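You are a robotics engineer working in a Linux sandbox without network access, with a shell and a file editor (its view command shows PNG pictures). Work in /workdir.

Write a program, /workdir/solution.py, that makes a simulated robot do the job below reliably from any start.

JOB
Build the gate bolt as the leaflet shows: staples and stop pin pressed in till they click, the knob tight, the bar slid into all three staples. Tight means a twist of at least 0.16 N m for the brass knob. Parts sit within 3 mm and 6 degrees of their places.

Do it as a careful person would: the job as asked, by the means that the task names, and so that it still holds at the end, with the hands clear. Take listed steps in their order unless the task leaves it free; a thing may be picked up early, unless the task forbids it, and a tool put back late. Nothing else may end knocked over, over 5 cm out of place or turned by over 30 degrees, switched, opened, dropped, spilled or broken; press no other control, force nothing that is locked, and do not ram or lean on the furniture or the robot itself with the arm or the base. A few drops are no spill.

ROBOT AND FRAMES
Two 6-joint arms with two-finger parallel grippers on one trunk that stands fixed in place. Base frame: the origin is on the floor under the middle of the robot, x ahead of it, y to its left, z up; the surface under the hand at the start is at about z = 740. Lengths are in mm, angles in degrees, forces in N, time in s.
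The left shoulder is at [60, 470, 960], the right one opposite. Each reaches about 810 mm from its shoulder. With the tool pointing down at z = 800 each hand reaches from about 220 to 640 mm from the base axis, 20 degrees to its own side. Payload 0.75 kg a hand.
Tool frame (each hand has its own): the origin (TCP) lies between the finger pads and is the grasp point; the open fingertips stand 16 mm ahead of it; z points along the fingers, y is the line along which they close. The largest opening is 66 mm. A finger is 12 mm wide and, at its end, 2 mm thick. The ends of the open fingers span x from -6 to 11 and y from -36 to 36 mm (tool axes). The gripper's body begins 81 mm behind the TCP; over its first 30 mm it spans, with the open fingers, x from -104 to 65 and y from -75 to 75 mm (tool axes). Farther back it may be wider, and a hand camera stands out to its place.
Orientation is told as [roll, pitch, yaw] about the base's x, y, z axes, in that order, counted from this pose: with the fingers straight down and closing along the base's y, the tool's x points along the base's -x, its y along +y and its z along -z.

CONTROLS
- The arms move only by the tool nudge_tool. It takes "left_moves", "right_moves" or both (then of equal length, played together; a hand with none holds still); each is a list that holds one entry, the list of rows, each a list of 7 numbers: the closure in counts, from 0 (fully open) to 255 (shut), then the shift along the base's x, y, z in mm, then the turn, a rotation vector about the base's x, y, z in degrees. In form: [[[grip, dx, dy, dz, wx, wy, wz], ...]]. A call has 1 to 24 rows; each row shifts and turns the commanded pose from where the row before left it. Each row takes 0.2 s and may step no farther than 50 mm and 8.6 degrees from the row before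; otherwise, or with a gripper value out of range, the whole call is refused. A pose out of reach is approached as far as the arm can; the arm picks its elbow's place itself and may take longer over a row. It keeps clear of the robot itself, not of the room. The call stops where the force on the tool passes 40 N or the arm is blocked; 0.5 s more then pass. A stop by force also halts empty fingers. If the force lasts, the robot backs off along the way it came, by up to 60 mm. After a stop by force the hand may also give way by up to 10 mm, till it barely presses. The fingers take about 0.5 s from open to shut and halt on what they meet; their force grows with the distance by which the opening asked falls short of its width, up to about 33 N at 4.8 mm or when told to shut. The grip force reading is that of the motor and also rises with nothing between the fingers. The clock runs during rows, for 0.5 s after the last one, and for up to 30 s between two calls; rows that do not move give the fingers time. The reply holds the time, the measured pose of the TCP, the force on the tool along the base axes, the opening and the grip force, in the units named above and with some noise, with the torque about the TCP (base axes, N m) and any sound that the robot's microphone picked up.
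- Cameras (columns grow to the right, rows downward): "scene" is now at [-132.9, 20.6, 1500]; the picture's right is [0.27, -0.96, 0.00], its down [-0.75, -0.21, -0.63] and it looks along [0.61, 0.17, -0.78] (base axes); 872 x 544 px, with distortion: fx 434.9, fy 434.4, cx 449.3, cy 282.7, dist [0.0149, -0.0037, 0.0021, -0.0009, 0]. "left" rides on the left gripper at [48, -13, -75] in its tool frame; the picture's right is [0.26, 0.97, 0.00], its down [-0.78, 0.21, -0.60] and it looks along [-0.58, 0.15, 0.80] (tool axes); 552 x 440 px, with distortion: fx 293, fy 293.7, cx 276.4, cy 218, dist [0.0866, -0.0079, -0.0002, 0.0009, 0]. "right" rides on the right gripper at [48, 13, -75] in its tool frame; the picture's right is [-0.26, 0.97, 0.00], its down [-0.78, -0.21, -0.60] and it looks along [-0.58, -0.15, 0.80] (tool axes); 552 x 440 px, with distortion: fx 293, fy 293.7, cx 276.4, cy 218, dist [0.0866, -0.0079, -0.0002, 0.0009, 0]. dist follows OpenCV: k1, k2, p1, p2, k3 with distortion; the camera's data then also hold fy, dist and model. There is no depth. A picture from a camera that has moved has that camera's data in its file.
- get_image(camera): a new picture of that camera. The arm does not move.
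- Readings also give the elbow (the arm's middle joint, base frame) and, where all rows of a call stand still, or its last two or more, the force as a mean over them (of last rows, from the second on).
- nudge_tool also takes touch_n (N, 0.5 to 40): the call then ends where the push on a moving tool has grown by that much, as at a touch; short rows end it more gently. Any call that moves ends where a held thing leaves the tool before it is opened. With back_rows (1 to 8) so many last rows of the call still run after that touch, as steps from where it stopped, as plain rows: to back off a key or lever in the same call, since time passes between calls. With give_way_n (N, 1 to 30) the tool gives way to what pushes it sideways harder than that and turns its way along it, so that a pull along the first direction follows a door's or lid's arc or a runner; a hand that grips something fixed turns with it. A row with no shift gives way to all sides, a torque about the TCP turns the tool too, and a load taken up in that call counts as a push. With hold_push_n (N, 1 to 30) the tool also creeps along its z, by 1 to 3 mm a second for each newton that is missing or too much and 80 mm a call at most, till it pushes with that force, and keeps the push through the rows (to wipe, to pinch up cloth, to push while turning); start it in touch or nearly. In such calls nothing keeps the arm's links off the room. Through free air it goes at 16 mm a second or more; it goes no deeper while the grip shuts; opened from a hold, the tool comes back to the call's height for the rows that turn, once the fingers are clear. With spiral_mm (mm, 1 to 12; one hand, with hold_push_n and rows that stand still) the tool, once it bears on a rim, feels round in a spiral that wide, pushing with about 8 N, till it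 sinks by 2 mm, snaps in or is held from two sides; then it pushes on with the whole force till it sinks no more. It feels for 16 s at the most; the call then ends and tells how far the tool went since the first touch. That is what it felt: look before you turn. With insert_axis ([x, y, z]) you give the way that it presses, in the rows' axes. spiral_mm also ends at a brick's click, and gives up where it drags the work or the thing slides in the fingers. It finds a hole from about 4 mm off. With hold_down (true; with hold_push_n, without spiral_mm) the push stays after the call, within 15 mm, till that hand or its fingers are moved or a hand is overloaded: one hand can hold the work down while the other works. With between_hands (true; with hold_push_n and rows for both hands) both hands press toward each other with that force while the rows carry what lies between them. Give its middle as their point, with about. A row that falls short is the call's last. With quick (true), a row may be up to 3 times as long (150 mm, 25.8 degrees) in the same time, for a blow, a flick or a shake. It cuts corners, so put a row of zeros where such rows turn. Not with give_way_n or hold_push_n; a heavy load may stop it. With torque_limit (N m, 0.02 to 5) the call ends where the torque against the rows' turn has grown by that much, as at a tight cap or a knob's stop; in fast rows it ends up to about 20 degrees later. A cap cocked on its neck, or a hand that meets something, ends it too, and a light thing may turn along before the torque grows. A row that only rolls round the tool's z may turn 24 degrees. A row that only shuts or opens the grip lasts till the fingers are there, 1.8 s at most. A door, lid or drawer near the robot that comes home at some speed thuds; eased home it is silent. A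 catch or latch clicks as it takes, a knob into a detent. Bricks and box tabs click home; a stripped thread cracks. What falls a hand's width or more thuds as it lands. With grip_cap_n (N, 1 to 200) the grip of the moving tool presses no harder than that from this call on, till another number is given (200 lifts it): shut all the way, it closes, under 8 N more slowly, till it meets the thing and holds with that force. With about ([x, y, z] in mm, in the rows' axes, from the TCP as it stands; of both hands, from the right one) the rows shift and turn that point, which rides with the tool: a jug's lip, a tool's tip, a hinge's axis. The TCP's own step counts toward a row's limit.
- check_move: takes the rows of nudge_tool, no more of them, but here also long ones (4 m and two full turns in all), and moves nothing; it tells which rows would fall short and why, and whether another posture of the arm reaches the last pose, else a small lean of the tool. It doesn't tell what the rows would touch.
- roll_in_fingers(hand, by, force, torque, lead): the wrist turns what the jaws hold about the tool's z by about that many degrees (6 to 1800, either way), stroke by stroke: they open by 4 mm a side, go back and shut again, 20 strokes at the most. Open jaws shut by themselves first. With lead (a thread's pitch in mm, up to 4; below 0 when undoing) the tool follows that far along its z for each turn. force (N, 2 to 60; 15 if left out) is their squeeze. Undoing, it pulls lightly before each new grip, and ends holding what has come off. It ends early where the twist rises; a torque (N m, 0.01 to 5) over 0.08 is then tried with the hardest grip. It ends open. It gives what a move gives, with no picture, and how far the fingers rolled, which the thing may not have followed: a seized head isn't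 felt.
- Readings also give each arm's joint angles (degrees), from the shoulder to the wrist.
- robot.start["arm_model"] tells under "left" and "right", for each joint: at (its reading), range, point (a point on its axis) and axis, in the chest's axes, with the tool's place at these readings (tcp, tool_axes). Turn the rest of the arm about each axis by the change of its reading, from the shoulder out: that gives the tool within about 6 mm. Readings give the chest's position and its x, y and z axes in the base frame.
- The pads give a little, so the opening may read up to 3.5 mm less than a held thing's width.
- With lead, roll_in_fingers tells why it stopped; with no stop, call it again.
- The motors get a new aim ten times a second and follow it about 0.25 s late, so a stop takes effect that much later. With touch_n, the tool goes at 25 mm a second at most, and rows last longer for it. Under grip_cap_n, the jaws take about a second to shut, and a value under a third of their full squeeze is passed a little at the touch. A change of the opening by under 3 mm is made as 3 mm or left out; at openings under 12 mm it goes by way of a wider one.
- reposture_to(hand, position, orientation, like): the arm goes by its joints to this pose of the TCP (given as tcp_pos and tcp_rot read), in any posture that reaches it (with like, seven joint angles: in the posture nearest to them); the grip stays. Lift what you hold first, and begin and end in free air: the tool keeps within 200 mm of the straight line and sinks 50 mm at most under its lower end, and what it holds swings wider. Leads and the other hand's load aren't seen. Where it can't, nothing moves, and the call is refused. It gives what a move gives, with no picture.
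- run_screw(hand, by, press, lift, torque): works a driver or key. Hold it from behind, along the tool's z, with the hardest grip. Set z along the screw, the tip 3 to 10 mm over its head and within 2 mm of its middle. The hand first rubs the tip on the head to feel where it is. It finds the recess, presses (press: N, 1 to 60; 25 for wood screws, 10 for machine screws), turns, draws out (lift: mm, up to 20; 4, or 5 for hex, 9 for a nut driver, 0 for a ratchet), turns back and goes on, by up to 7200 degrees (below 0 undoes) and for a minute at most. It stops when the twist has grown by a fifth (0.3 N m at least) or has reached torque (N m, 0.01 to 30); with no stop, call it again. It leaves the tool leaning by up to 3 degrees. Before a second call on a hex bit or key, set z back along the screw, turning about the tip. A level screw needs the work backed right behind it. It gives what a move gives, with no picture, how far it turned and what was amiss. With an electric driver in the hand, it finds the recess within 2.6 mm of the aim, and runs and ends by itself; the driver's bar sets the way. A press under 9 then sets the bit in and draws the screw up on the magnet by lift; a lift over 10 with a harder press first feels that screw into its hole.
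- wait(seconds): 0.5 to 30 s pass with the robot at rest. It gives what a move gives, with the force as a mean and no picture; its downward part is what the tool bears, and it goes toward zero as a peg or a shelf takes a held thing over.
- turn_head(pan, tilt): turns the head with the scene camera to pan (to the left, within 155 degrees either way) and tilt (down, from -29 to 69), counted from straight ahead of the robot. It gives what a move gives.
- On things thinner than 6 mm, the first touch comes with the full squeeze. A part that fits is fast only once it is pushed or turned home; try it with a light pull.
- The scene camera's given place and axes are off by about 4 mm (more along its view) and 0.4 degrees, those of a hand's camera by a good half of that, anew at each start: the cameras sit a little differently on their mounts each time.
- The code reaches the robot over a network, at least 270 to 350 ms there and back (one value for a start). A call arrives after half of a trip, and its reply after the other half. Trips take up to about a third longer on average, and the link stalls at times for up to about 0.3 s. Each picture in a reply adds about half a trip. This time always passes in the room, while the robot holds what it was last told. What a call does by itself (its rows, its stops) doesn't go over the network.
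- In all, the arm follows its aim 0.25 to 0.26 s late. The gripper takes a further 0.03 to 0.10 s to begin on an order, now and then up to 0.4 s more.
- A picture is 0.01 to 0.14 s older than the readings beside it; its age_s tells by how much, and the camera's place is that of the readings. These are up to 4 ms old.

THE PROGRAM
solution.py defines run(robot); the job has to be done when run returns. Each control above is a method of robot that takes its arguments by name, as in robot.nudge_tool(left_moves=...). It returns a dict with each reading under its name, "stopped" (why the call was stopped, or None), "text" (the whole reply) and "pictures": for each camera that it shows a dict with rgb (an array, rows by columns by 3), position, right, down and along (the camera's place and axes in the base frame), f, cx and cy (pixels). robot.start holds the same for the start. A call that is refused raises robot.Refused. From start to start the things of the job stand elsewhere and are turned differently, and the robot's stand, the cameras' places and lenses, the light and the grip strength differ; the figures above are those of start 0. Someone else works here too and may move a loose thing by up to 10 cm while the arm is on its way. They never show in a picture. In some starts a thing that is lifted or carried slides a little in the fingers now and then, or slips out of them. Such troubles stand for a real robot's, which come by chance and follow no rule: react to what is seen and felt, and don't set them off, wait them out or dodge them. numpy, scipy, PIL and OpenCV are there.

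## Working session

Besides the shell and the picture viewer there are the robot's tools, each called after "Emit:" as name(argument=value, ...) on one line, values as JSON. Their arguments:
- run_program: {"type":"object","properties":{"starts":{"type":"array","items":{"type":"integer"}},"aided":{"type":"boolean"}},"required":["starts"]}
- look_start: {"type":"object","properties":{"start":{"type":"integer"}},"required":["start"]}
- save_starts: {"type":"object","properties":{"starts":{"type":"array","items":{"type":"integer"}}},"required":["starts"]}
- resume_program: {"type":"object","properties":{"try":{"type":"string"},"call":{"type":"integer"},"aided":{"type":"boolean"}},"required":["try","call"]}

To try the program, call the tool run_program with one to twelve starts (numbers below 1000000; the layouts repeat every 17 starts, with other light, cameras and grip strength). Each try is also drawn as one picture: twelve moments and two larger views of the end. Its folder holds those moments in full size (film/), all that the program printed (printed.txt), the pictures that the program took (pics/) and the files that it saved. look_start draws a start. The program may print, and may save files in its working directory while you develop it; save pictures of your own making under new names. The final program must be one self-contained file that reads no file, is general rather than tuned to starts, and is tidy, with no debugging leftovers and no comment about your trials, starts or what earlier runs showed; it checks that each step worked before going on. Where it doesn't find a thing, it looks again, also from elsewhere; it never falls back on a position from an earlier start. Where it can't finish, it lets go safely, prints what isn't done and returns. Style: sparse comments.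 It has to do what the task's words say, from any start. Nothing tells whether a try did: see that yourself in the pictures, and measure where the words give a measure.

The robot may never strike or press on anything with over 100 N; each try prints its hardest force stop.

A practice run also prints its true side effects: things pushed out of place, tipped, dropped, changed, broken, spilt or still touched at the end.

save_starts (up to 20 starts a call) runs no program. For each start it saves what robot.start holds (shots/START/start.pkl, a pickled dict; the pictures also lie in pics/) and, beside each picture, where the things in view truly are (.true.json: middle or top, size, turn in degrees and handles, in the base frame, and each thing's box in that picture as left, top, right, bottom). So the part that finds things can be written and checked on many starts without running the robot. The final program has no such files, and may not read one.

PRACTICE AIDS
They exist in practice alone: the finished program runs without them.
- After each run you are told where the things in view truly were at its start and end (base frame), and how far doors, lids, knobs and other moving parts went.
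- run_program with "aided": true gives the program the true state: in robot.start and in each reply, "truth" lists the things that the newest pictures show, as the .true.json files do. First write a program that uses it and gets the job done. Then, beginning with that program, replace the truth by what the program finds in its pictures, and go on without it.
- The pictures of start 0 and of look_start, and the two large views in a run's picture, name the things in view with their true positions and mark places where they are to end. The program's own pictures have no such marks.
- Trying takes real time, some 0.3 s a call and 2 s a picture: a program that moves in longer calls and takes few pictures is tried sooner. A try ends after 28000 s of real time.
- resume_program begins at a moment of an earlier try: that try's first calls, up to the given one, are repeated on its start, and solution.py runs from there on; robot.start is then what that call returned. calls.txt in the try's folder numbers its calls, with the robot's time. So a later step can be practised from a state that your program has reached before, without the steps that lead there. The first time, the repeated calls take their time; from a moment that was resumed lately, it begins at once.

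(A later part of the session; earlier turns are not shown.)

```bash
cd /workdir && cat src/h_find.py src/i_survey.py
```

```text
# What each kind is told by: material, step and range of the turns tried, size of a map cell, width of the rim compared with it.
LOOKS = {'board': ('wood', 6, 180, 4, 14), 'rack': ('wood', 6, 180, 4, 14), 'rest': ('wood', 6, 180, 3, 9),
         'back plate': ('steel', 8, 180, 3, 10), 'bar': ('steel', 4, 180, 3, 10), 'keeper plate': ('steel', 10, 180, 3, 10),
         'knob': ('brass', 20, 360, 2, 7), 'staple': ('metal', 15, 360, 2, 6), 'pin': ('metal', 20, 360, 2, 6)}
WOOD, LEANING, SMALL = ('board', 'rack', 'rest'), ('back plate', 'keeper plate', 'bar'), ('staple', 'pin')
FLAT, ROUGH = np.array([(5, 5, 0.5, 0.3, 0.3, 6), (8, 8, 1.5, 0.3, 0.3, 8)])
SURE = {'back plate': 0.58, 'keeper plate': 0.58, 'bar': 0.6, 'knob': 0.5, 'staple': 0.45, 'pin': 0.48}


def level_grid(middle, half, cell):
    x, y = np.meshgrid(*[middle[k] + cell * np.arange(-(half[k] // cell), half[k] // cell + 1) for k in (0, 1)], indexing='ij')
    return np.stack([x, y, np.full_like(x, middle[2], float)], -1)


def matches(view, thing, middle, half, count=1, fine=1.0, lying=None):
    """The likeliest poses of a thing that lies within `half` of a point of a surface, by how it stands out from its rim."""
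    material, step, span, cell, rim = LOOKS[thing.name]
    cell, lying = cell * fine, thing.lying if lying is None else lying
    size = int((thing.radius + rim + 12) / cell)
    level = middle[2] + apply(lying, thing.middle)[2]
    grid = level_grid((*middle[:2], level), np.add(half, size * cell), cell)
    uv = view.project(grid)
    seen = ~covered(view.hidden, uv.reshape(-1, 2)).reshape(grid.shape[:2])
    if not seen.any():
        return []
    image = sample(view.maps[material], uv)
    around = [cv2.blur(a.astype(np.float32), (15, 15)) for a in (image * seen, seen)]
    image = np.where(seen, image, (around[0] + 0.02 * np.median(image[seen])) / (around[1] + 0.02)).astype(np.float32)
    eye, scores, yaws = view.eye[:3, 3], [], np.arange(0, span, step)
    for yaw in yaws:
        whole, inside = np.zeros((2, 2 * size + 1, 2 * size + 1), np.uint8)
        for X, kind in placed(thing.shape, pose(middle, (0, 0, yaw)) @ lying):
            X = eye + (X - eye) * ((level - eye[2]) / (X[:, 2:] - eye[2]))
            hull = cv2.convexHull(((X - middle)[:, 1::-1] / cell + size).astype(np.float32))[:, 0]
            paint(whole, hull)
            if kind != 'hole':
                paint(inside, hull, int(material != 'wood' or kind == 'wood'))
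        ring = cv2.dilate(whole, cv2.getStructuringElement(cv2.MORPH_ELLIPSE, (2 * int(rim / cell) + 1,) * 2)) - whole
        scores.append(cv2.matchTemplate(image, (inside / inside.sum() - ring / ring.sum()).astype(np.float32), cv2.TM_CCORR))
    best, yaw, spots = np.max(scores, 0), yaws[np.argmax(scores, 0)], grid[size:-size, size:-size]
    best[~seen[size:-size, size:-size]] = 0
    found = []
    for _ in range(count):
        k = np.unravel_index(np.argmax(best), best.shape)
        found.append((float(best[k]), pose((*spots[k][:2], middle[2]), (0, 0, yaw[k])) @ lying))
        best[norm(spots - spots[k], axis=2) < 22] = 0
    return found


def outlined(views, thing, reach):
    """The pose, within reach of a thing's and turned in any way, in which its outline lies best on edges."""
    centre, offsets = thing.centre, level_grid((0, 0, 0), (reach, reach), 1.5).reshape(-1, 3)
    moves = [view.project(centre + offsets) - view.project(centre) for view in views]
    poses, scores = [pose(centre) @ turn(z=yaw) @ pose(-centre) @ thing.pose for yaw in range(0, 360, 10)], []
    for M in poses:
        outlines = [view.outline(thing.shape, M) for view in views]
        drops = np.concatenate([view.drops(materials, uv[:, None] + move, 1.5 * normal)
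                                for view, move, (_, uv, normal, materials) in zip(views, moves, outlines)])
        scores.append(drops.clip(0, 0.35).sum(0) / (len(drops) + 10))
    k, j = divmod(np.argmax(scores), len(offsets))
    return pose(offsets[j]) @ poses[k]


def table_and_leaflet(view):
    """The outline of the table top, and the leaflet that stands on it."""
    def hull(mask, size, share, inset=0):
        mask = cv2.morphologyEx(mask.astype(np.uint8), cv2.MORPH_OPEN, np.ones((size, size)))
        blobs = cv2.findContours(mask, cv2.RETR_EXTERNAL, cv2.CHAIN_APPROX_NONE)[0]
        if not blobs:
            raise Trouble('the table and the leaflet are not in sight')
        least = share * max(map(cv2.contourArea, blobs))
        inside = np.zeros(mask.shape, np.uint8)
        paint(inside, cv2.convexHull(np.concatenate([blob for blob in blobs if cv2.contourArea(blob) >= least]))[:, 0])
        return cv2.erode(inside, np.ones((2 * inset + 1,) * 2), borderValue=0) > 0

    grid = level_grid((550, 0, TABLE), (320, 860), 4)
    green, steel, light = (sample(view.maps[name], view.project(grid)) for name in ('green', 'steel', 'light'))
    green = cv2.blur(green, (5, 5)) > 0.5 * np.percentile(green[:, 130:300], 65)
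    light -= np.median(light[green])
    top, safe = (hull(green & (light > -1), 15, 0.1, inset) for inset in (0, 5))
    outline = grid[safe][cv2.convexHull(grid[safe][:, :2].astype(np.float32), returnPoints=False)[:, 0]]
    sheet = grid[hull(top & (steel > 0.6) & (light > -0.3) & (grid[..., 0] > 560), 2, 1)]
    foot = min((turn(z=yaw) for yaw in range(-30, 31)), key=lambda M: np.ptp(np.percentile(sheet @ M[:3, 0], (0, 12))))
    X = apply(inv(foot), sheet)
    X = X[X[:, 0] < X[:, 0].min() + 25]
    y0, y1 = X[:, 1].min() - 10, X[:, 1].max() + 10
    leaflet = Thing('leaflet', [(box(0, 60, y0, y1, 0, 120), 'paper'), (box(20, 140, y0, y1, 120, 275), 'paper')])
    return outline, leaflet.at(foot @ shift(X[:, 0].min(), 0, TABLE))


def inland(outline, z):
    """How far points, given as complex numbers, lie within an outline."""
    corners = flat(outline.T)
    sides = np.roll(corners, -1) - corners
    return ((z[..., None] - corners) * sides.conj() / abs(sides)).imag.min(-1)


def spot(view, thing, middle, half):
    """The best fit of a large thing among its likeliest places."""
    likely = matches(view, thing, np.add(middle, (0, 0, 7 * (thing.name in LEANING))), half, 3 if thing.name == 'rest' else 1)
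    doubt = ROUGH * [1, 1, 3 if thing.name in LEANING else 1, 1, 1, 1]
    return best_fit(fit([view], thing.shape, M @ turn(z=yaw), doubt, FINE) for _, M in likely for yaw in (0, 180))


def rests(thing, others):
    """Whether the table and the other things can bear a thing in its pose."""
    X = apply(thing.pose, thing.skin if thing.name in LEANING else thing.corners)
    gaps = np.min([X[:, 2] - TABLE] + [other.gaps(X) for other in others], 0)
    feet = X[gaps < 3.5, :2].astype(np.float32)
    return gaps.min() > -4 and len(feet) > 0 and cv2.pointPolygonTest(cv2.convexHull(feet), tuple(thing.centre[:2]), True) > -7


def search(views, thing, supports, near, reach=26):
    """The best fit of a thing near where it is taken to be: in any posture, on the table or on one of the supports."""
    level, leaning = [10, 10, 1, 0.5, 0.5, 15], [10, 10, 6, 12, 12, 12]
    yaws = {'back plate': (0,), 'keeper plate': (0, 90), 'bar': (0, 180)}.get(thing.name, (0, 180, 25, -25))
    spots = [(*thing.centre[:2], z) for z in {TABLE} | {apply(support.pose, support.hi[0])[2] for support in supports}]
    starts = [(weight, nudged(M @ pose(thing.middle), np.r_[0, 0, 0, 0, 0, yaw]) @ pose(-thing.middle), level)
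              for point in spots for weight, lying in [(1, thing.lying)] + [(0.85, lying) for lying in thing.odd]
              for _, M in matches(views[0], thing, point, (reach, reach), 1, 0.5, lying) for yaw in yaws]
    if thing.name in SMALL:
        starts += [(1, outlined(views, thing.at(pose(point) @ thing.lying), reach), level) for point in spots]
    if supports or thing.name in LEANING:
        starts += [(0.92 * weight, M @ turn(x=roll), leaning) for weight, M, _ in starts + [(1, thing.pose, None)]
                   for roll in ((0, 25, -25, 45, -45) if thing.name == 'bar' and M[2, 2] > 0.9 else (0,))]
    else:
        starts.append((0.98, thing.pose, level))
    fits = [(weight, fit(views, thing.showing(M), M, doubt)) for weight, M, doubt in starts]

    def merit(pair):
        weight, found = pair
        return weight * found.score * min(found.count, 70) * (1 if rests(thing.at(found.pose), near) else 0.75)

    if supports or thing.name in LEANING:
        M = max(fits, key=merit)[1].pose
        fits += [(0.92, fit(views, thing.showing(M), M @ turn(z=yaw), leaning)) for yaw in yaws[:1 + (thing.name in LEANING)]]
    return max(fits, key=merit)[1]


PARKED = {hand: shift(250, -480 * SIDE[hand], 1050) @ DOWN for hand in SIDE}
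MIDDLE, HALF = np.array([470, 50, TABLE]), (220, 680)


class Survey:
    """Keeps track of where everything is."""

    def __init__(self, robot):
        self.robot, self.cal, self.random, self.sounds = robot, Calibration(), np.random.default_rng(0), []
        self.arms = self.left, self.right = [Arm(robot, hand, self.cal, self.sounds) for hand in SIDE]
        self.builder = self.left
        self.things, self.lost, self.board, self.table, self.surveyed = [ROBOT], [], None, None, False
        self.fruitless = collections.deque(maxlen=60)

    def named(self, name):
        return [thing for thing in self.things if thing.name == name]

    def blocks(self):
        return self.named('board') + self.named('rack')

    def besides(self, thing):
        return [other for other in self.things if other is not thing]

    def free_space(self, X, things):
        """How far points on the table stay from the things and from its edge."""
        return min(clearance(X, things, table=False), 7 + inland(self.table, flat(X.T)).min() / 3)

    def park(self, arm):
        if gap(arm.tool, PARKED[arm.hand])[0] > 60:
            arm.travel(PARKED[arm.hand], self.things)

    def use(self, arm):
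        self.park(self.right if arm is self.left else self.left)
        return arm

    def nearer_arm(self, point):
        if norm((point - shoulder(self.builder.hand))[:2]) < 640:
            return self.builder
        return self.left if point[1] > 0 else self.right

    def overview(self):
        for arm in self.arms:
            self.park(arm)
        view = View(self.robot.get_image(camera='scene')['pictures']['scene'])
        view.camera, view.state, view.eye = 'scene', view.told, self.cal.eye('scene', view.told)[0]
        return view.without([(apply(arm.tool, np.r_[BODY, finger_points(66)]), 'metal') for arm in self.arms], 6)

    def headroom(self, M):
        X = spread(M, np.r_[BODY, finger_points(66)])
        return min(clearance(X, self.things) - 30, X[:, 2].min() - TABLE - 55)

    def look_from(self, arm, M):
        if M is None:
            raise Trouble('there is no place to look from')
        self.use(arm).open_to(66)
        arm.travel(M, self.things)
        return arm.look()

    def view_of(self, arm, point, distances=(190, 230, 290, 360), unlike=(), along=-EZ, spots=None):
        """A picture of a point and of the spots around it, as nearly along a direction as the arm allows
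        and from another side than the views in `unlike` and those that were of no use."""
        spots = point[None] if spots is None else spots
        former = [view.eye[:3, 3] for view in unlike] + [eye for target, eye in self.fruitless if norm(target - point) < 30]
        blocks = [(inv(thing.pose), thing.shape[0][0]) for thing in self.blocks() if thing.distance(point[None]) > 0]

        def bound(M):
            ease = arm.ease(M)
            if ease <= 0:
                return ease
            sight = point - apply(M, MOUNT[arm.hand][:3, 3])
            novelty = min([30] + [angle(sight, point - eye) for eye in former]) / 30
            return (min(ease, 12) * novelty * (distances[0] / norm(sight)) ** 1.5 * (1 - angle(sight, along) / 100)
                    * (0.1 + arm.sees(M, spots)) ** 4 / (1 + norm(arm.solve(M) - arm.q) / 600))

        def exact(M):
            eye = apply(M, MOUNT[arm.hand][:3, 3])
            behind = sum(shaded(apply(A, eye), apply(A, spots + 4 * EZ), [block]).mean() for A, block in blocks)
            return min(self.headroom(M), bound(M) / (1 + 4 * behind))

        poses = [aimed(arm.hand, point, d, yaw, lean, tilt)
                 for yaw in range(0, 360, 30) for lean in (0, 20, -20) for tilt in range(-45, 46, 15) for d in distances]
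        return self.look_from(arm, best_of(poses, bound, exact))

    def telling_view(self, arm, things):
        """The view of one of the things that tells most about the arm's errors, and how much that is."""
        options = []
        for _ in range(900):
            thing = things[self.random.integers(len(things))]
            x, distance, *angles = self.random.uniform((-60, 170, -180, -30, -55), (60, 340, 180, 30, 55))
            point = apply(thing.pose, thing.middle + x * EX)
            M = aimed(arm.hand, point, distance, *angles)
            if arm.ease(M) > 8 and angle(point - apply(M, MOUNT[arm.hand][:3, 3]), -EZ) < 55:
                options.append((self.cal.surprise(arm.hand, arm.solve(M), thing.mark) * (1 - distance / 1000), thing, M))
        return best_of(options, lambda option: option[0], lambda option: 100 * self.headroom(option[2]))

    def sight_mark(self, view, thing):
        """Fits a thing in a view whose camera is still in doubt, and learns from it."""
        guess = thing.pose if thing.mark is None else self.cal.mark(thing.mark)
        if thing.mark is None:
            likely = [M for _, M in matches(view, thing, [*guess[:2, 3], TABLE], (70, 70))]
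            starts = [M @ turn(z=yaw) for M in likely + [guess] for yaw in (0, 180)]
            doubt = np.diag([10, 10, 6, 2, 2, 3]) ** 2
        else:
            starts, doubt = [guess], self.cal.expect(view, thing.mark)
        fits = []
        while len(fits) < 20 and (not fits or len(fits) % len(starts) or best_fit(fits).score < 0.82):
            M = starts[len(fits) % len(starts)]
            start = nudged(M, self.random.multivariate_normal(np.zeros(6), doubt) * (len(fits) >= len(starts)))
            fits.append(fit([view], thing.shape, M, [30, 30, 30, 8, 8, 8], WIDE if len(fits) or doubt[0, 0] > 9 else NEAR, start))
        found = best_fit(fits)
        if found.score < 0.7 or found.count < 90:
            return False
        if thing.mark is None:
            thing.mark = self.cal.new_mark(thing.laid_at(found.pose[:, 3], heading(found.pose[:, 0])).pose)
        else:
            miss = np.r_[found.pose[:3, 3] - guess[:3, 3], rotvec(found.pose[:3, :3] @ guess[:3, :3].T)]
            if miss @ solve(doubt + inv(found.weight + 1e-6 * np.eye(6)), miss) > 70:
                return False
        self.cal.add(view, thing.mark, found)
        thing.pose = self.cal.mark(thing.mark)
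        return True

    def calibrate(self, arm, things, count):
        for thing in things:
            views = []
            while thing.mark is None:
                if len(views) == 3:
                    raise Trouble(f'the {thing.name} is not where it was')
                views.append(self.view_of(arm, thing.centre, (290, 340, 400), views))
                self.sight_mark(views[-1], thing)
        misses = 0
        while count:
            choice = self.telling_view(arm, things)
            if choice is None or misses == 3:
                raise Trouble(f'the {arm.hand} camera does not see the {things[0].name} as expected')
            seen = self.sight_mark(self.look_from(arm, choice[2]), choice[1])
            count, misses = count - seen, 0 if seen else misses + 1
        for thing in things:
            thing.pose = self.cal.mark(thing.mark)

    def bare(self, view, things, wood=True):
        """The view with the things, or just their darker pieces, and all beyond the table hidden."""
        pieces = [piece for thing in things if thing is not ROBOT for piece in thing.solid]
        view = view.without([piece for piece in pieces if wood or piece[1] != 'wood'], 4)
        view.hidden |= 1 - cv2.erode(view.mask([(self.table, 'green')]), np.ones((5, 5), np.uint8))
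        return view

    def lay_out(self, view):
        """Takes the places of the larger things from the scene camera's view."""
        self.table, leaflet = table_and_leaflet(view)
        self.things = [ROBOT, leaflet] + [thing for thing in self.things if thing.mark is not None]
        for name in ('board', 'rack', 'rest', 'back plate', 'bar', 'keeper plate', 'knob'):
            if not self.named(name):
                known = [thing for thing in self.things if thing.name != 'rest']
                self.things.append(KINDS[name].at(spot(self.bare(view, known), KINDS[name], MIDDLE, HALF).pose))
        self.board = self.named('board')[0]

    def survey(self):
        self.robot.turn_head(pan=5, tilt=55)
        self.cal.reset()
        self.things, self.lost = [ROBOT], []
        self.lay_out(self.overview())
        rack = self.named('rack')[0]
        self.calibrate(self.left, [self.board], 6)
        self.calibrate(self.right, [rack, self.board], 7)
        view = self.overview()
        for thing in (self.board, rack):
            self.sight_mark(view, thing)
        self.lay_out(view.seen_from(self.cal.eye('scene', view.told)[0]))
        self.lost = [KINDS[name].at(rack.pose @ KINDS[name].lying) for name in ('staple', 'staple', 'staple', 'pin')]
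        self.surveyed = True

    def examine(self, guess, others):
        """What lies at the place of a guess, as the two best lit of a few views show it."""
        arm, views = self.nearer_arm(guess.centre), []
        supports = [thing for thing in others if thing.name in WOOD and thing.distance(apply(guess.pose, guess.skin)) < 15]
        near = [thing for thing in others if thing.distance(guess.centre[None], 200) < 200]
        gloom = lambda view: view.gloom(guess.centre)
        while len(views) < 2 or (len(views) < 4 and guess.name in SMALL and sorted(map(gloom, views))[1] > 0.6):
            views.append(self.view_of(arm, guess.centre, unlike=views, spots=guess.surroundings()))
        views = sorted(views, key=gloom)[:2]
        for thing in supports:
            doubt = FLAT if thing.mark is None else FLAT / 2
            found = fit([view.without(guess.solid) for view in views], thing.shape, thing.pose, doubt)
            if found.score > 0.5:
                thing.pose = found.pose
        if guess.name == 'knob':
            supports += [thing for thing in near if thing.name == 'bar' and thing.distance(guess.centre[None]) < 30]
        else:
            steel = [piece for thing in near for piece in thing.solid
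                     if thing.name not in WOOD or (guess.name in SMALL and piece[1] == 'metal')]
            views = [view.without(steel) for view in views]
        best, top = None, 0
        for name in SMALL if guess.name in SMALL else (guess.name,):
            kind = KINDS[name]
            found = search(views, guess if name == guess.name else kind.laid_at(guess.centre), supports, near)
            seen, merit = kind.at(found.pose), found.score * found.count ** 0.5
            if found.score > SURE[name] and found.count > (100 if name == 'staple' else 60) and merit > top:
                if name not in SMALL or np.mean([view.contrast(seen.solid) for view in views]) > 0.4:
                    best, top = seen, merit
        if best is None:
            self.fruitless += [(guess.centre, view.eye[:3, 3]) for view in views]
        elif best.name == 'bar':
            best.pose = self.find_bore(arm, best, views)
        return best

    def find_bore(self, arm, bar, views):
        """The bar's pose, told from those that look alike by its bore. A bore that is not seen is underneath."""
        def evidence(option):
            M, slid = option
            if M[2, 2] < -0.4:
                return -abs(slid)
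            slant = lambda view: angle(view.eye[:3, 3] - bar.centre, M[:3, 2])
            if min(map(slant, views)) > 62 and len(views) < 5:
                views.append(self.view_of(arm, bar.centre, along=-M[:3, 2] - 0.6 * EZ))
            view = min(views, key=slant)
            score = fit([view], BORE, M, [2, 2, 1, 0.5, 0.5, 0.5], FINE).score
            return (score - 0.4 - 0.06 * abs(slid) ** 0.5) * max(np.cos(slant(view) * RAD), 0.1)

        return max(((bar.pose @ turn(x=roll) @ turn(z=yaw) @ shift(slid), slid)
                    for roll in (0, 180) for yaw in (0, 180) for slid in (0, 6, -6, 12, -12, 17, -17)), key=evidence)[0]

    def lookouts(self, point):
        """Views in which to look for something lost at a point, each with its area and whether to leave out the wood."""
        wide = lambda p: (self.view_of(self.nearer_arm(p), p, (300, 350, 420)), p, (170, 170))
        views = [wide(np.r_[point[:2], TABLE])]
        yield *views[0], True
        views.append((self.overview(), MIDDLE, HALF))
        yield *views[1], True
        for view in views:
            yield *view, False
        grid = level_grid(MIDDLE + self.random.uniform((-50, -40, 0), (0, 40, 0)), (150, 600), 150)
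        for p in sorted(grid.reshape(-1, 3), key=lambda p: norm(p - point)):
            yield *wide(p), True

    def seek(self, *hunches):
        """Looks for the lost parts until all are found."""
        tried, lookouts = [], self.lookouts(self.lost[-1].centre) if self.lost else ()
        for view, middle, half, wood in lookouts:
            clues = [(score, KINDS[name].at(M)) for name in sorted({part.name for part in self.lost})
                     for score, M in matches(self.bare(view, self.things, wood), KINDS[name], middle, half, 5)
                     if score > (0.33 if name in SMALL else 0.17)]
            for guess in [guess for _, guess in sorted(clues, key=lambda clue: -clue[0])] + list(hunches):
                if any(norm(guess.centre - point) < reach for point, reach in tried):
                    continue
                seen = self.examine(guess, self.things)
                tried.append((seen.centre, seen.radius + 10) if seen else (guess.centre, 14))
                part = next((part for part in self.lost if seen and part.name == seen.name), None)
                if part and all(norm(seen.centre - other.centre) > 12 for other in self.named(part.name)):
                    part.pose = seen.pose
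                    self.lost.remove(part)
                    self.things.append(part)
                if not self.lost:
                    return
        if self.lost:
            raise Trouble(f'the {self.lost[0].name} is nowhere to be seen')

    def locate(self, part):
        seen = self.examine(part, self.besides(part))
        if seen and seen.name == part.name:
            part.pose = seen.pose
        else:
            self.things.remove(part)
            self.lost.append(part)
            self.seek()

    def confirm(self, view, part):
        found = fit([view], part.showing(part.pose), part.pose, FLAT)
        if found.score < 0.6 * SURE[part.name]:
            raise Trouble(f'the {part.name} has moved')
        if found.score > SURE[part.name] - 0.08:
            part.pose = found.pose

    def see_board(self, *views):
        found = fit(views, self.board.shape, self.board.pose, [2, 2, 0.6, 0.15, 0.15, 0.6])
        if found.score < 0.4:
            self.board.mark = None
            raise Trouble('the board has moved')
        self.board.pose = found.pose

    def find_board(self, arm, views=0):
        self.board.mark = None
        self.calibrate(arm, [self.board], views)

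    def review(self):
        """Checks with the scene camera that the wooden things are still where they were."""
        view = self.overview()
        for thing in [thing for thing in self.things if thing.name in WOOD]:
            clear = self.bare(view, [other for other in self.besides(thing) if other.name != 'rest'])
            stayed = fit([clear], thing.shape, thing.pose, ROUGH, FINE)
            found = spot(clear, thing, (*thing.centre[:2], TABLE), (130, 130))
            M = min((found.pose, found.pose @ turn(z=180)), key=lambda M: gap(M, thing.pose)[1])
            if found.score > stayed.score - 0.03 and max(gap(M, thing.pose) / np.array([10, 4])) > 1:
                thing.pose, thing.mark = M, None
        if self.board.mark is None:
            self.find_board(self.nearer_arm(self.board.centre), 2)
```

```bash
cd /workdir && cat src/e_arm.py src/b_shapes.py
```

```text
REACH, WIDEST, EMPTY = 585.0, 65.9, 1.2
SLACK = np.array([0.26, 0.76, 0.34, 0.1, 0.06, 0.24])
LIMITS = np.array([(-170, -90, 15, -175, 5, -175), (170, 85, 172, 175, 122, 175)])
STIFFNESS = np.array([80, 220, 260, 55, 75, 30]) * RAD


class Trouble(Exception):
    pass


def heard(reply):
    return [line for line in reply['text'].splitlines() if line.startswith('heard')]


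class Arm:
    """One arm. Poses given to it and taken from it are true poses, corrected by its calibration."""

    def __init__(self, robot, hand, cal, sounds):
        self.robot, self.hand, self.cal, self.sounds, self.grip = robot, hand, cal, sounds, 0
        self.part = self.hold = self.taken = None
        self.field = View(robot.start['pictures'][hand]).seen_from(MOUNT[hand]).without(fingers(66), 4)
        self.read(robot.start)
        self.aim, self.bias = self.q.copy(), np.zeros(6)

    def read(self, reply):
        self.reply = reply
        tilt = Rotation.from_euler('xyz', reply[self.hand + '_tcp_rot'], degrees=True).as_matrix()
        q = np.delete(np.array(reply[self.hand + '_joint angles'], float), 2)
        self.q = joints_at(self.hand, pose(reply[self.hand + '_tcp_pos'], tilt) @ DOWN, q)
        self.opening = reply[self.hand + '_opening']
        self.sounds += heard(reply)

    @property
    def tool(self):
        return self.pose_at(self.q)

    @property
    def tip(self):
        return apply(self.tool, TIP)

    def pose_at(self, q):
        return self.cal.base[self.hand] @ forward(self.hand, q + self.cal.of(self.hand)[:6])[0]

    def solve(self, M):
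        q = inverse(self.hand, self.cal.unbase[self.hand] @ M)
        return None if q is None else q - self.cal.of(self.hand)[:6]

    def joints(self, M):
        q = self.solve(M)
        if q is None:
            raise Trouble('a pose is out of reach')
        return q

    def ease(self, *poses):
        """How far the postures stay from the joints' limits and from a straight elbow or wrist, in degrees."""
        least = 90
        for M in poses:
            q = self.solve(M)
            if q is None:
                return -90
            waist, lift, elbow, roll, pitch, spin = q.tolist()
            least = min(least, 120 - abs(waist), 2 * (66 - lift), lift + 60, elbow - 36, 165 - elbow,
                        160 - abs(roll), 1.5 * (pitch - 16), 121 - pitch, 168 - abs(spin))
        return least

    def sees(self, M, X):
        """The share of some points that the camera has in view past the open fingers."""
        return 1 - covered(self.field.hidden, self.field.project(apply(inv(M), X))).mean()

    def look(self):
        reply = self.robot.get_image(camera=self.hand)
        self.sounds += heard(reply)
        view = View(reply['pictures'][self.hand])
        view.camera, view.state = self.hand, joints_at(self.hand, view.told @ inv(MOUNT[self.hand]), self.q)
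        view.eye = self.cal.eye(self.hand, view.state)[0]
        view.tool = view.eye @ inv(self.cal.mount(self.hand))
        view.hidden = view.mask(placed(fingers(self.opening), view.tool), 3)
        return view

    def send(self, aims, still=0, **options):
        """Commands a series of joint angles. Returns why the move was stopped, if it was."""
        steps, last = [], self.aim
        for aim in aims:
            poses = [forward(self.hand, q)[0] for q in [last] + self.sweep(aim, last, 45, 8)]
            steps += [np.r_[b[:3, 3] - a[:3, 3], rotvec(b[:3, :3] @ a[:3, :3].T)] for a, b in zip(poses, poses[1:])]
            last = aim
        rows = [[float(self.grip)] + [round(float(x), 3) for x in step] for step in steps + [np.zeros(6)] * still]
        self.aim = last
        for k in range(0, len(rows), 24):
            self.read(self.robot.nudge_tool(**{self.hand + '_moves': [rows[k:k + 24]]}, **options))
            if self.reply['stopped'] or 'out of reach' in self.reply['text']:
                self.aim, self.bias = self.q.copy(), np.zeros(6)
                return self.reply['stopped'] or 'it fell short'

    def follow(self, path):
        """Each joint is led by its friction slack while it moves. What it then still misses goes into its bias,
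        though only in part where it may be noise."""
        points = forward(self.hand, path[-1])[1]
        slack = SLACK * [1, 0.2 + 0.8 * norm((points[3] - points[0])[:2]) / 480, 1, 1, 1, 1]
        lead, last, aims = np.zeros(6), self.q, []
        for q in path:
            step = q - last
            lead = lead + np.clip(abs(step) / 0.05, 0, 1) ** 2 * (np.sign(step) * slack - lead)
            aims.append(q + self.bias + lead)
            last = q
        stopped = self.send(aims + [aims[-1]] * 2 + [path[-1] + self.bias])
        if stopped:
            raise Trouble(f'the {self.hand} arm was stopped: {stopped}')
        miss = path[-1] - self.q
        self.bias = self.bias + miss * (1 - 0.6 * np.exp(-np.mean(miss ** 2) / 0.3 ** 2))

    def line(self, M, step=25, swing=5):
        A = self.tool
        far, turned = gap(A, M)
        n = int(np.ceil(max(far / step, turned / swing, 1)))
        path = [self.joints(between(A, M, t)) for t in np.arange(1, n + 1) / n]
        return list(np.unwrap([self.q] + path, axis=0, period=360)[1:])

    def sweep(self, q1, q0=None, step=35, swing=6.5):
        q0 = self.q if q0 is None else q0
        parts = 8 if abs(q1 - q0).max() > 10 else 1
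        poses = [forward(self.hand, q0 + (q1 - q0) * t)[0] for t in np.linspace(0, 1, parts + 1)]
        rate = max(max(far / step, turned / swing) for far, turned in map(gap, poses, poses[1:]))
        n = int(np.ceil(max(parts * rate, 1)))
        return [q0 + (q1 - q0) * t for t in np.arange(1, n + 1) / n]

    def raised(self, q, height):
        """The joints for the same pose higher up, drawn in as far as the reach demands."""
        M = shift(z=height) @ self.pose_at(q)
        wrist = apply(M, -HAND * EZ) - shoulder(self.hand)
        M[:3, 3] -= wrist * max(0, 1 - REACH / norm(wrist))
        return np.clip(q + wrap(self.joints(M) - q), *LIMITS) if height else q

    def levelled(self, q0, q1):
        """A sweep in which the height of the fingertips changes evenly."""
        path = [q0] + self.sweep(q1, q0)
        heights = np.array([apply(self.pose_at(q), TIP)[2] for q in path])
        errors = np.linspace(heights[0], heights[-1], len(path)) - heights
        return [self.raised(q, error) for q, error in zip(path[1:-1], errors[1:-1])] + [q1]

    def route(self, goal, things):
        """Joint angles that lead to the goal, over the things where need be. A part is carried low, lest it fall far."""
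        load = apply(self.hold, self.part.skin) if self.part else finger_points(WIDEST * (1 - self.grip / 255))
        ends = np.r_[finger_points(self.opening), load]

        def room(path):
            poses = [self.pose_at(q) for q in path]
            return min(clearance(spread(poses, BODY), things), clearance(spread(poses, ends), things) + 12 * bool(self.part))

        lifts = {height: self.sweep(self.raised(self.q, height)) for height in (0, 20, 45, 80, 140, 200)}
        drops = {height: self.sweep(self.raised(goal, height), goal)[::-1] + [goal] for height in lifts}
        need, best = min(30, room([self.q]) - 1, room([goal]) - 1), None
        for rise, fall in sorted(itertools.product(lifts, drops), key=lambda pair: max(pair) + sum(pair)):
            lift, drop = lifts[rise] if rise else [], drops[fall][1:] if fall else []
            middle = self.levelled(lifts[rise][-1], drops[fall][0])
            margin = min(room(middle) - max(need, min(35, 10 + 2.5 * len(middle))), room(lift + middle[-1:] + drop) - need)
            if best is None or margin > best[0]:
                best = margin, lift + middle + drop
            if margin >= 0:
                break
        return best[1]

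    def travel(self, M, things):
        self.follow(self.route(self.joints(M), things))

    def miss(self, M, point=TIP):
        return np.r_[apply(M, point) - apply(self.tool, point), rotvec(M[:3, :3] @ self.tool[:3, :3].T)]

    def trim(self, M, point, tolerance):
        """The joint angles that bring a point of the tool to its place, moving the stickier joints least."""
        A, points, axes = forward(self.hand, self.q + self.cal.of(self.hand)[:6])
        J = np.c_[np.cross(axes, apply(A, point) - points) * RAD, axes].T / tolerance[:, None]
        miss, best = self.miss(M, point) / tolerance, None
        for big in itertools.product((0, 1), repeat=3):
            free = np.r_[big, 1, 1, 1]
            step = solve((J * free).T @ (J * free) + 0.1 * np.eye(6), (J * free).T @ miss)
            cost = norm(miss - J @ step) ** 2 + 0.35 * sum(big)
            if best is None or cost < best[0]:
                best = cost, self.q + step
        return best[1]

    def settle(self, M, within, height, point=TIP):
        """Corrects the pose until it is near enough, asking for less with each try."""
        tolerance = np.array([within, within, height, 1.5 * within + 0.3, 1.5 * within + 0.3, within + 0.1])
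        for leniency in (1, 1, 1, 1, 1.2, 1.4, 1.6, 1.9, 2.3, 3):
            miss = self.miss(M, point)
            if max(norm(miss[:2]) / within, *abs(miss / tolerance)) < leniency:
                return
            far = norm(miss[:3]) > 4 or norm(miss[3:]) > 3
            self.follow(self.line(M, 8, 3) if far else [self.trim(M, point, tolerance)])
        raise Trouble(f'the {self.hand} hand does not get to its place')

    def creep(self, M, point=TIP, step=2.5, way=-EZ):
        """Goes along a way to a pose in small, corrected steps until it meets something. Returns how far it stays short."""
        free, stalls = self.bias, 0
        short = self.miss(M, point)[:3] @ way
        while short > 0.4 and stalls < 3:
            self.follow([self.trim(pose(-way * max(short - step, -0.5)) @ M, point, np.array([0.6, 0.6, 0.7, 1.2, 1.2, 0.7]))])
            short, before = self.miss(M, point)[:3] @ way, short
            stalls = stalls + 1 if before - short < 0.5 else 0
            if before - short > 0.6 * step:
                free = self.bias
        self.relax(free)
        return short

    def glide(self, A, B, step=12):
        """Follows the line from one pose to another in corrected steps."""
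        n = int(np.ceil(max(gap(A, B)[0] / step, 1)))
        for t in np.arange(1, n + 1) / n:
            self.follow(self.line(between(A, B, t), 4))

    def shove(self, M, way, length):
        """Pushes along a line from a pose, in ever smaller steps. Returns how far it got."""
        gone = lambda: -self.miss(M)[:3] @ way
        for _ in range(int(length / 6) + 9):
            if length - gone() < 0.6:
                break
            self.follow(self.line(pose(way * (gone() + min(0.6 * (length - gone()) + 0.3, 9))) @ M, 3))
        return gone()

    def relax(self, bias):
        self.bias = bias
        self.send([self.q + bias], still=1)

    def rise(self, height, back=0):
        self.follow(self.line(self.pose_at(self.raised(self.joints(self.tool @ shift(z=-back)), height)), 12))

    def lean(self, force, point=TIP):
        """The joint offsets that make a point of the tool push with a force."""
        M, points, axes = forward(self.hand, self.q)
        return np.cross(axes, apply(M, point) - points) @ force / 1000 / STIFFNESS

    def open_to(self, width):
        grip, self.grip = self.grip, float(np.clip(255 * (1 - width / WIDEST), 0, 255))
        if grip != self.grip or abs(self.opening - width) > 3:
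            self.send([], still=3)


# A shape is a list of convex pieces: (corner points, material).

def box(x0, x1, y0, y1, z0, z1):
    return np.array(list(itertools.product((x0, x1), (y0, y1), (z0, z1))), float)


def lathe(x, y, profile, n=16):
    a = np.arange(n) * 2 * np.pi / n
    return np.array([[x + r * np.cos(t), y + r * np.sin(t), z] for r, z in profile for t in a])


def placed(shape, M):
    return [(apply(M, X), material) for X, material in shape]


def plate(half, peg_x, leg_xs):
    slab = np.concatenate([lathe(x, y, [(5, 0), (5, 5)]) for x in (5 - half, half - 5) for y in (-22, 22)])
    return ([(slab, 'metal')] + [(lathe(x, y, [(3.35, 5)]), 'hole') for x in (-peg_x, peg_x) for y in (-PEG_Y, PEG_Y)]
            + [(lathe(x, y, [(3.1, 5)]), 'hole') for x in leg_xs for y in (-LEG_Y, LEG_Y)])


BOARD_H = 28.0
PIN_X, STAPLE_X, LEG_Y = -125.0, (-55.0, 35.0, 102.0), 12.6
PEG_X, PEG_Y = (-73.0, 53.0, 85.0, 119.0), 19.0
BOARD = ([(box(-150, 150, -58, 58, -26.8, 0), 'wood'), (lathe(PIN_X, 0, [(3.1, 0)]), 'hole')]
         + [(lathe(x, y, [(2.62, 0)]), 'hole') for x in STAPLE_X for y in (-LEG_Y, LEG_Y)]
         + [(lathe(x, y, [(3, 0), (3, 4.7), (1.3, 8.6)]), 'metal') for x in PEG_X for y in (-PEG_Y, PEG_Y)])
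BACK, KEEPER = plate(75, 63, (-45, 45)), plate(26, 17, (0,))
BAR_X, BORE_X = 20.0, -18.0
BORE = [(lathe(BORE_X, 0, [(3.8, 6)]), 'hole')]
BAR_BODY = [(box(-95, 87, -9, 9, -6, 6), 'unseen'), (box(87, 95, -5.5, 5.5, -3.2, 3.2), 'unseen')]
BAR_CORNERS = np.r_[BAR_BODY[0][0], BAR_BODY[1][0][4:]]
BAR_FACES = [(normal, [(BAR_CORNERS[BAR_CORNERS @ normal > 0], 'steel')] + holes)
             for normal, holes in ((EZ, BORE), (-EZ, []), (EY, []), (-EY, []))]
BAR = BAR_BODY + BAR_FACES[0][1]
STAPLE = ([(np.r_[box(-7, 7, -16, 16, 13.2, 15.4), box(-7, 7, -12, 12, 18.2, 18.2)], 'metal')]
          + [(box(-7, 7, 10 * s, 16 * s, 0, 13.2), 'metal') for s in (1, -1)]
          + [(lathe(0, y, [(2.33, 0), (2.33, -13.6), (1.2, -16)]), 'metal') for y in (-LEG_Y, LEG_Y)])
KNOB = [(lathe(0, 0, [(3.5, 32.6), (9.2, 30.9), (13.4, 25.9), (13.4, 16.2), (5.6, 10)], 24), 'brass'),
        (lathe(0, 0, [(5.6, 10), (5.6, 5)]), 'brass'), (lathe(0, 0, [(5.6, 5), (7.8, 2.3), (7.8, 0)]), 'brass'),
        (lathe(0, 0, [(2.85, 0), (2.85, -7)]), 'metal')]
PIN = [(lathe(0, 0, [(1.5, 19.7), (4.6, 18.2), (7.5, 15.5), (7.5, 0)]), 'metal'),
       (lathe(0, 0, [(2.85, 0), (2.85, -11.5), (1.45, -13.8)]), 'metal')]
REST = ([(box(-108, 108, y - 6, y + 6, 0, 14), 'wood') for y in (-56, -15, 15, 56)]
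        + [(box(x - 8, x + 8, -56, 56, 0, 5), 'wood') for x in (-60, 60)])
RACK = ([(box(-120, 120, -28, 28, 0, 24), 'wood'), (lathe(50, 0, [(3.9, 24)]), 'hole'), (lathe(98, 0, [(5, 24)]), 'hole')]
        + [(lathe(x, y, [(3.55, 24)]), 'hole') for x in (-95, -45, 5) for y in (-LEG_Y, LEG_Y)])

# The gripper, in the tool's frame. TIP lies between the ends of the fingers.
TIP = np.array([3.5, 0, 16.2])
BLADE = np.r_[box(-1.4, 8.4, -0.1, 2, 16.2, 16.2), box(-24.7, -24.7, 6.4, 27.6, -48, -48), box(20, 20, 7.2, 27.6, -42, -42)]
PUSHER = np.array([[-1.4, 0, 16.2], [8.4, 0, 16.2], [-4.1, 0, 8.7], [9.9, 0, 8.7]])
KNUCKLE = np.r_[lathe(17.3, -50.5, [(10.9, 8.2), (10.9, 25.5)])[:, [0, 2, 1]], box(-28, 20, 7, 25.5, -70, -48)]


def fingers(opening, pieces=(BLADE, KNUCKLE)):
    return [(X * [1, s, 1] + [0, s * opening / 2, 0], 'metal') for s in (1, -1) for X in pieces]


def lattice(x0, x1, y0, y1, z0, z1, step=16):
    axes = [np.linspace(a, b, int(np.ceil((b - a) / step)) + 1) for a, b in ((x0, x1), (y0, y1), (z0, z1))]
    X = np.array(list(itertools.product(*axes)))
    return X[((X == X.min(0)) | (X == X.max(0))).any(1)]


BULGES = ((38, -78), (52, -70), (65, -82), (52, -95), (-55, -100), (-70, -92), (-85, -84), (-104, -96), (-104, -112), (-80, -135))
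BODY = np.concatenate([lattice(-24, 24, -75, 75, -100, -72), lattice(-38, 32, -36, 36, -140, -84, 24),
                       lattice(-34, 34, -34, 34, -240, -150, 34)] + [lattice(x, x, -27, 27, z, z) for x, z in BULGES])
FINGER = np.unique(np.concatenate([lattice(-1.4 - 25 * t, 8.4 + 14 * t, 6 * t, 2 + 29 * t, *[16.2 - 62 * t] * 2, 14)
                                   for t in np.r_[0, 0.06, 0.13, 0.2:1.2:0.12]]), axis=0)
```

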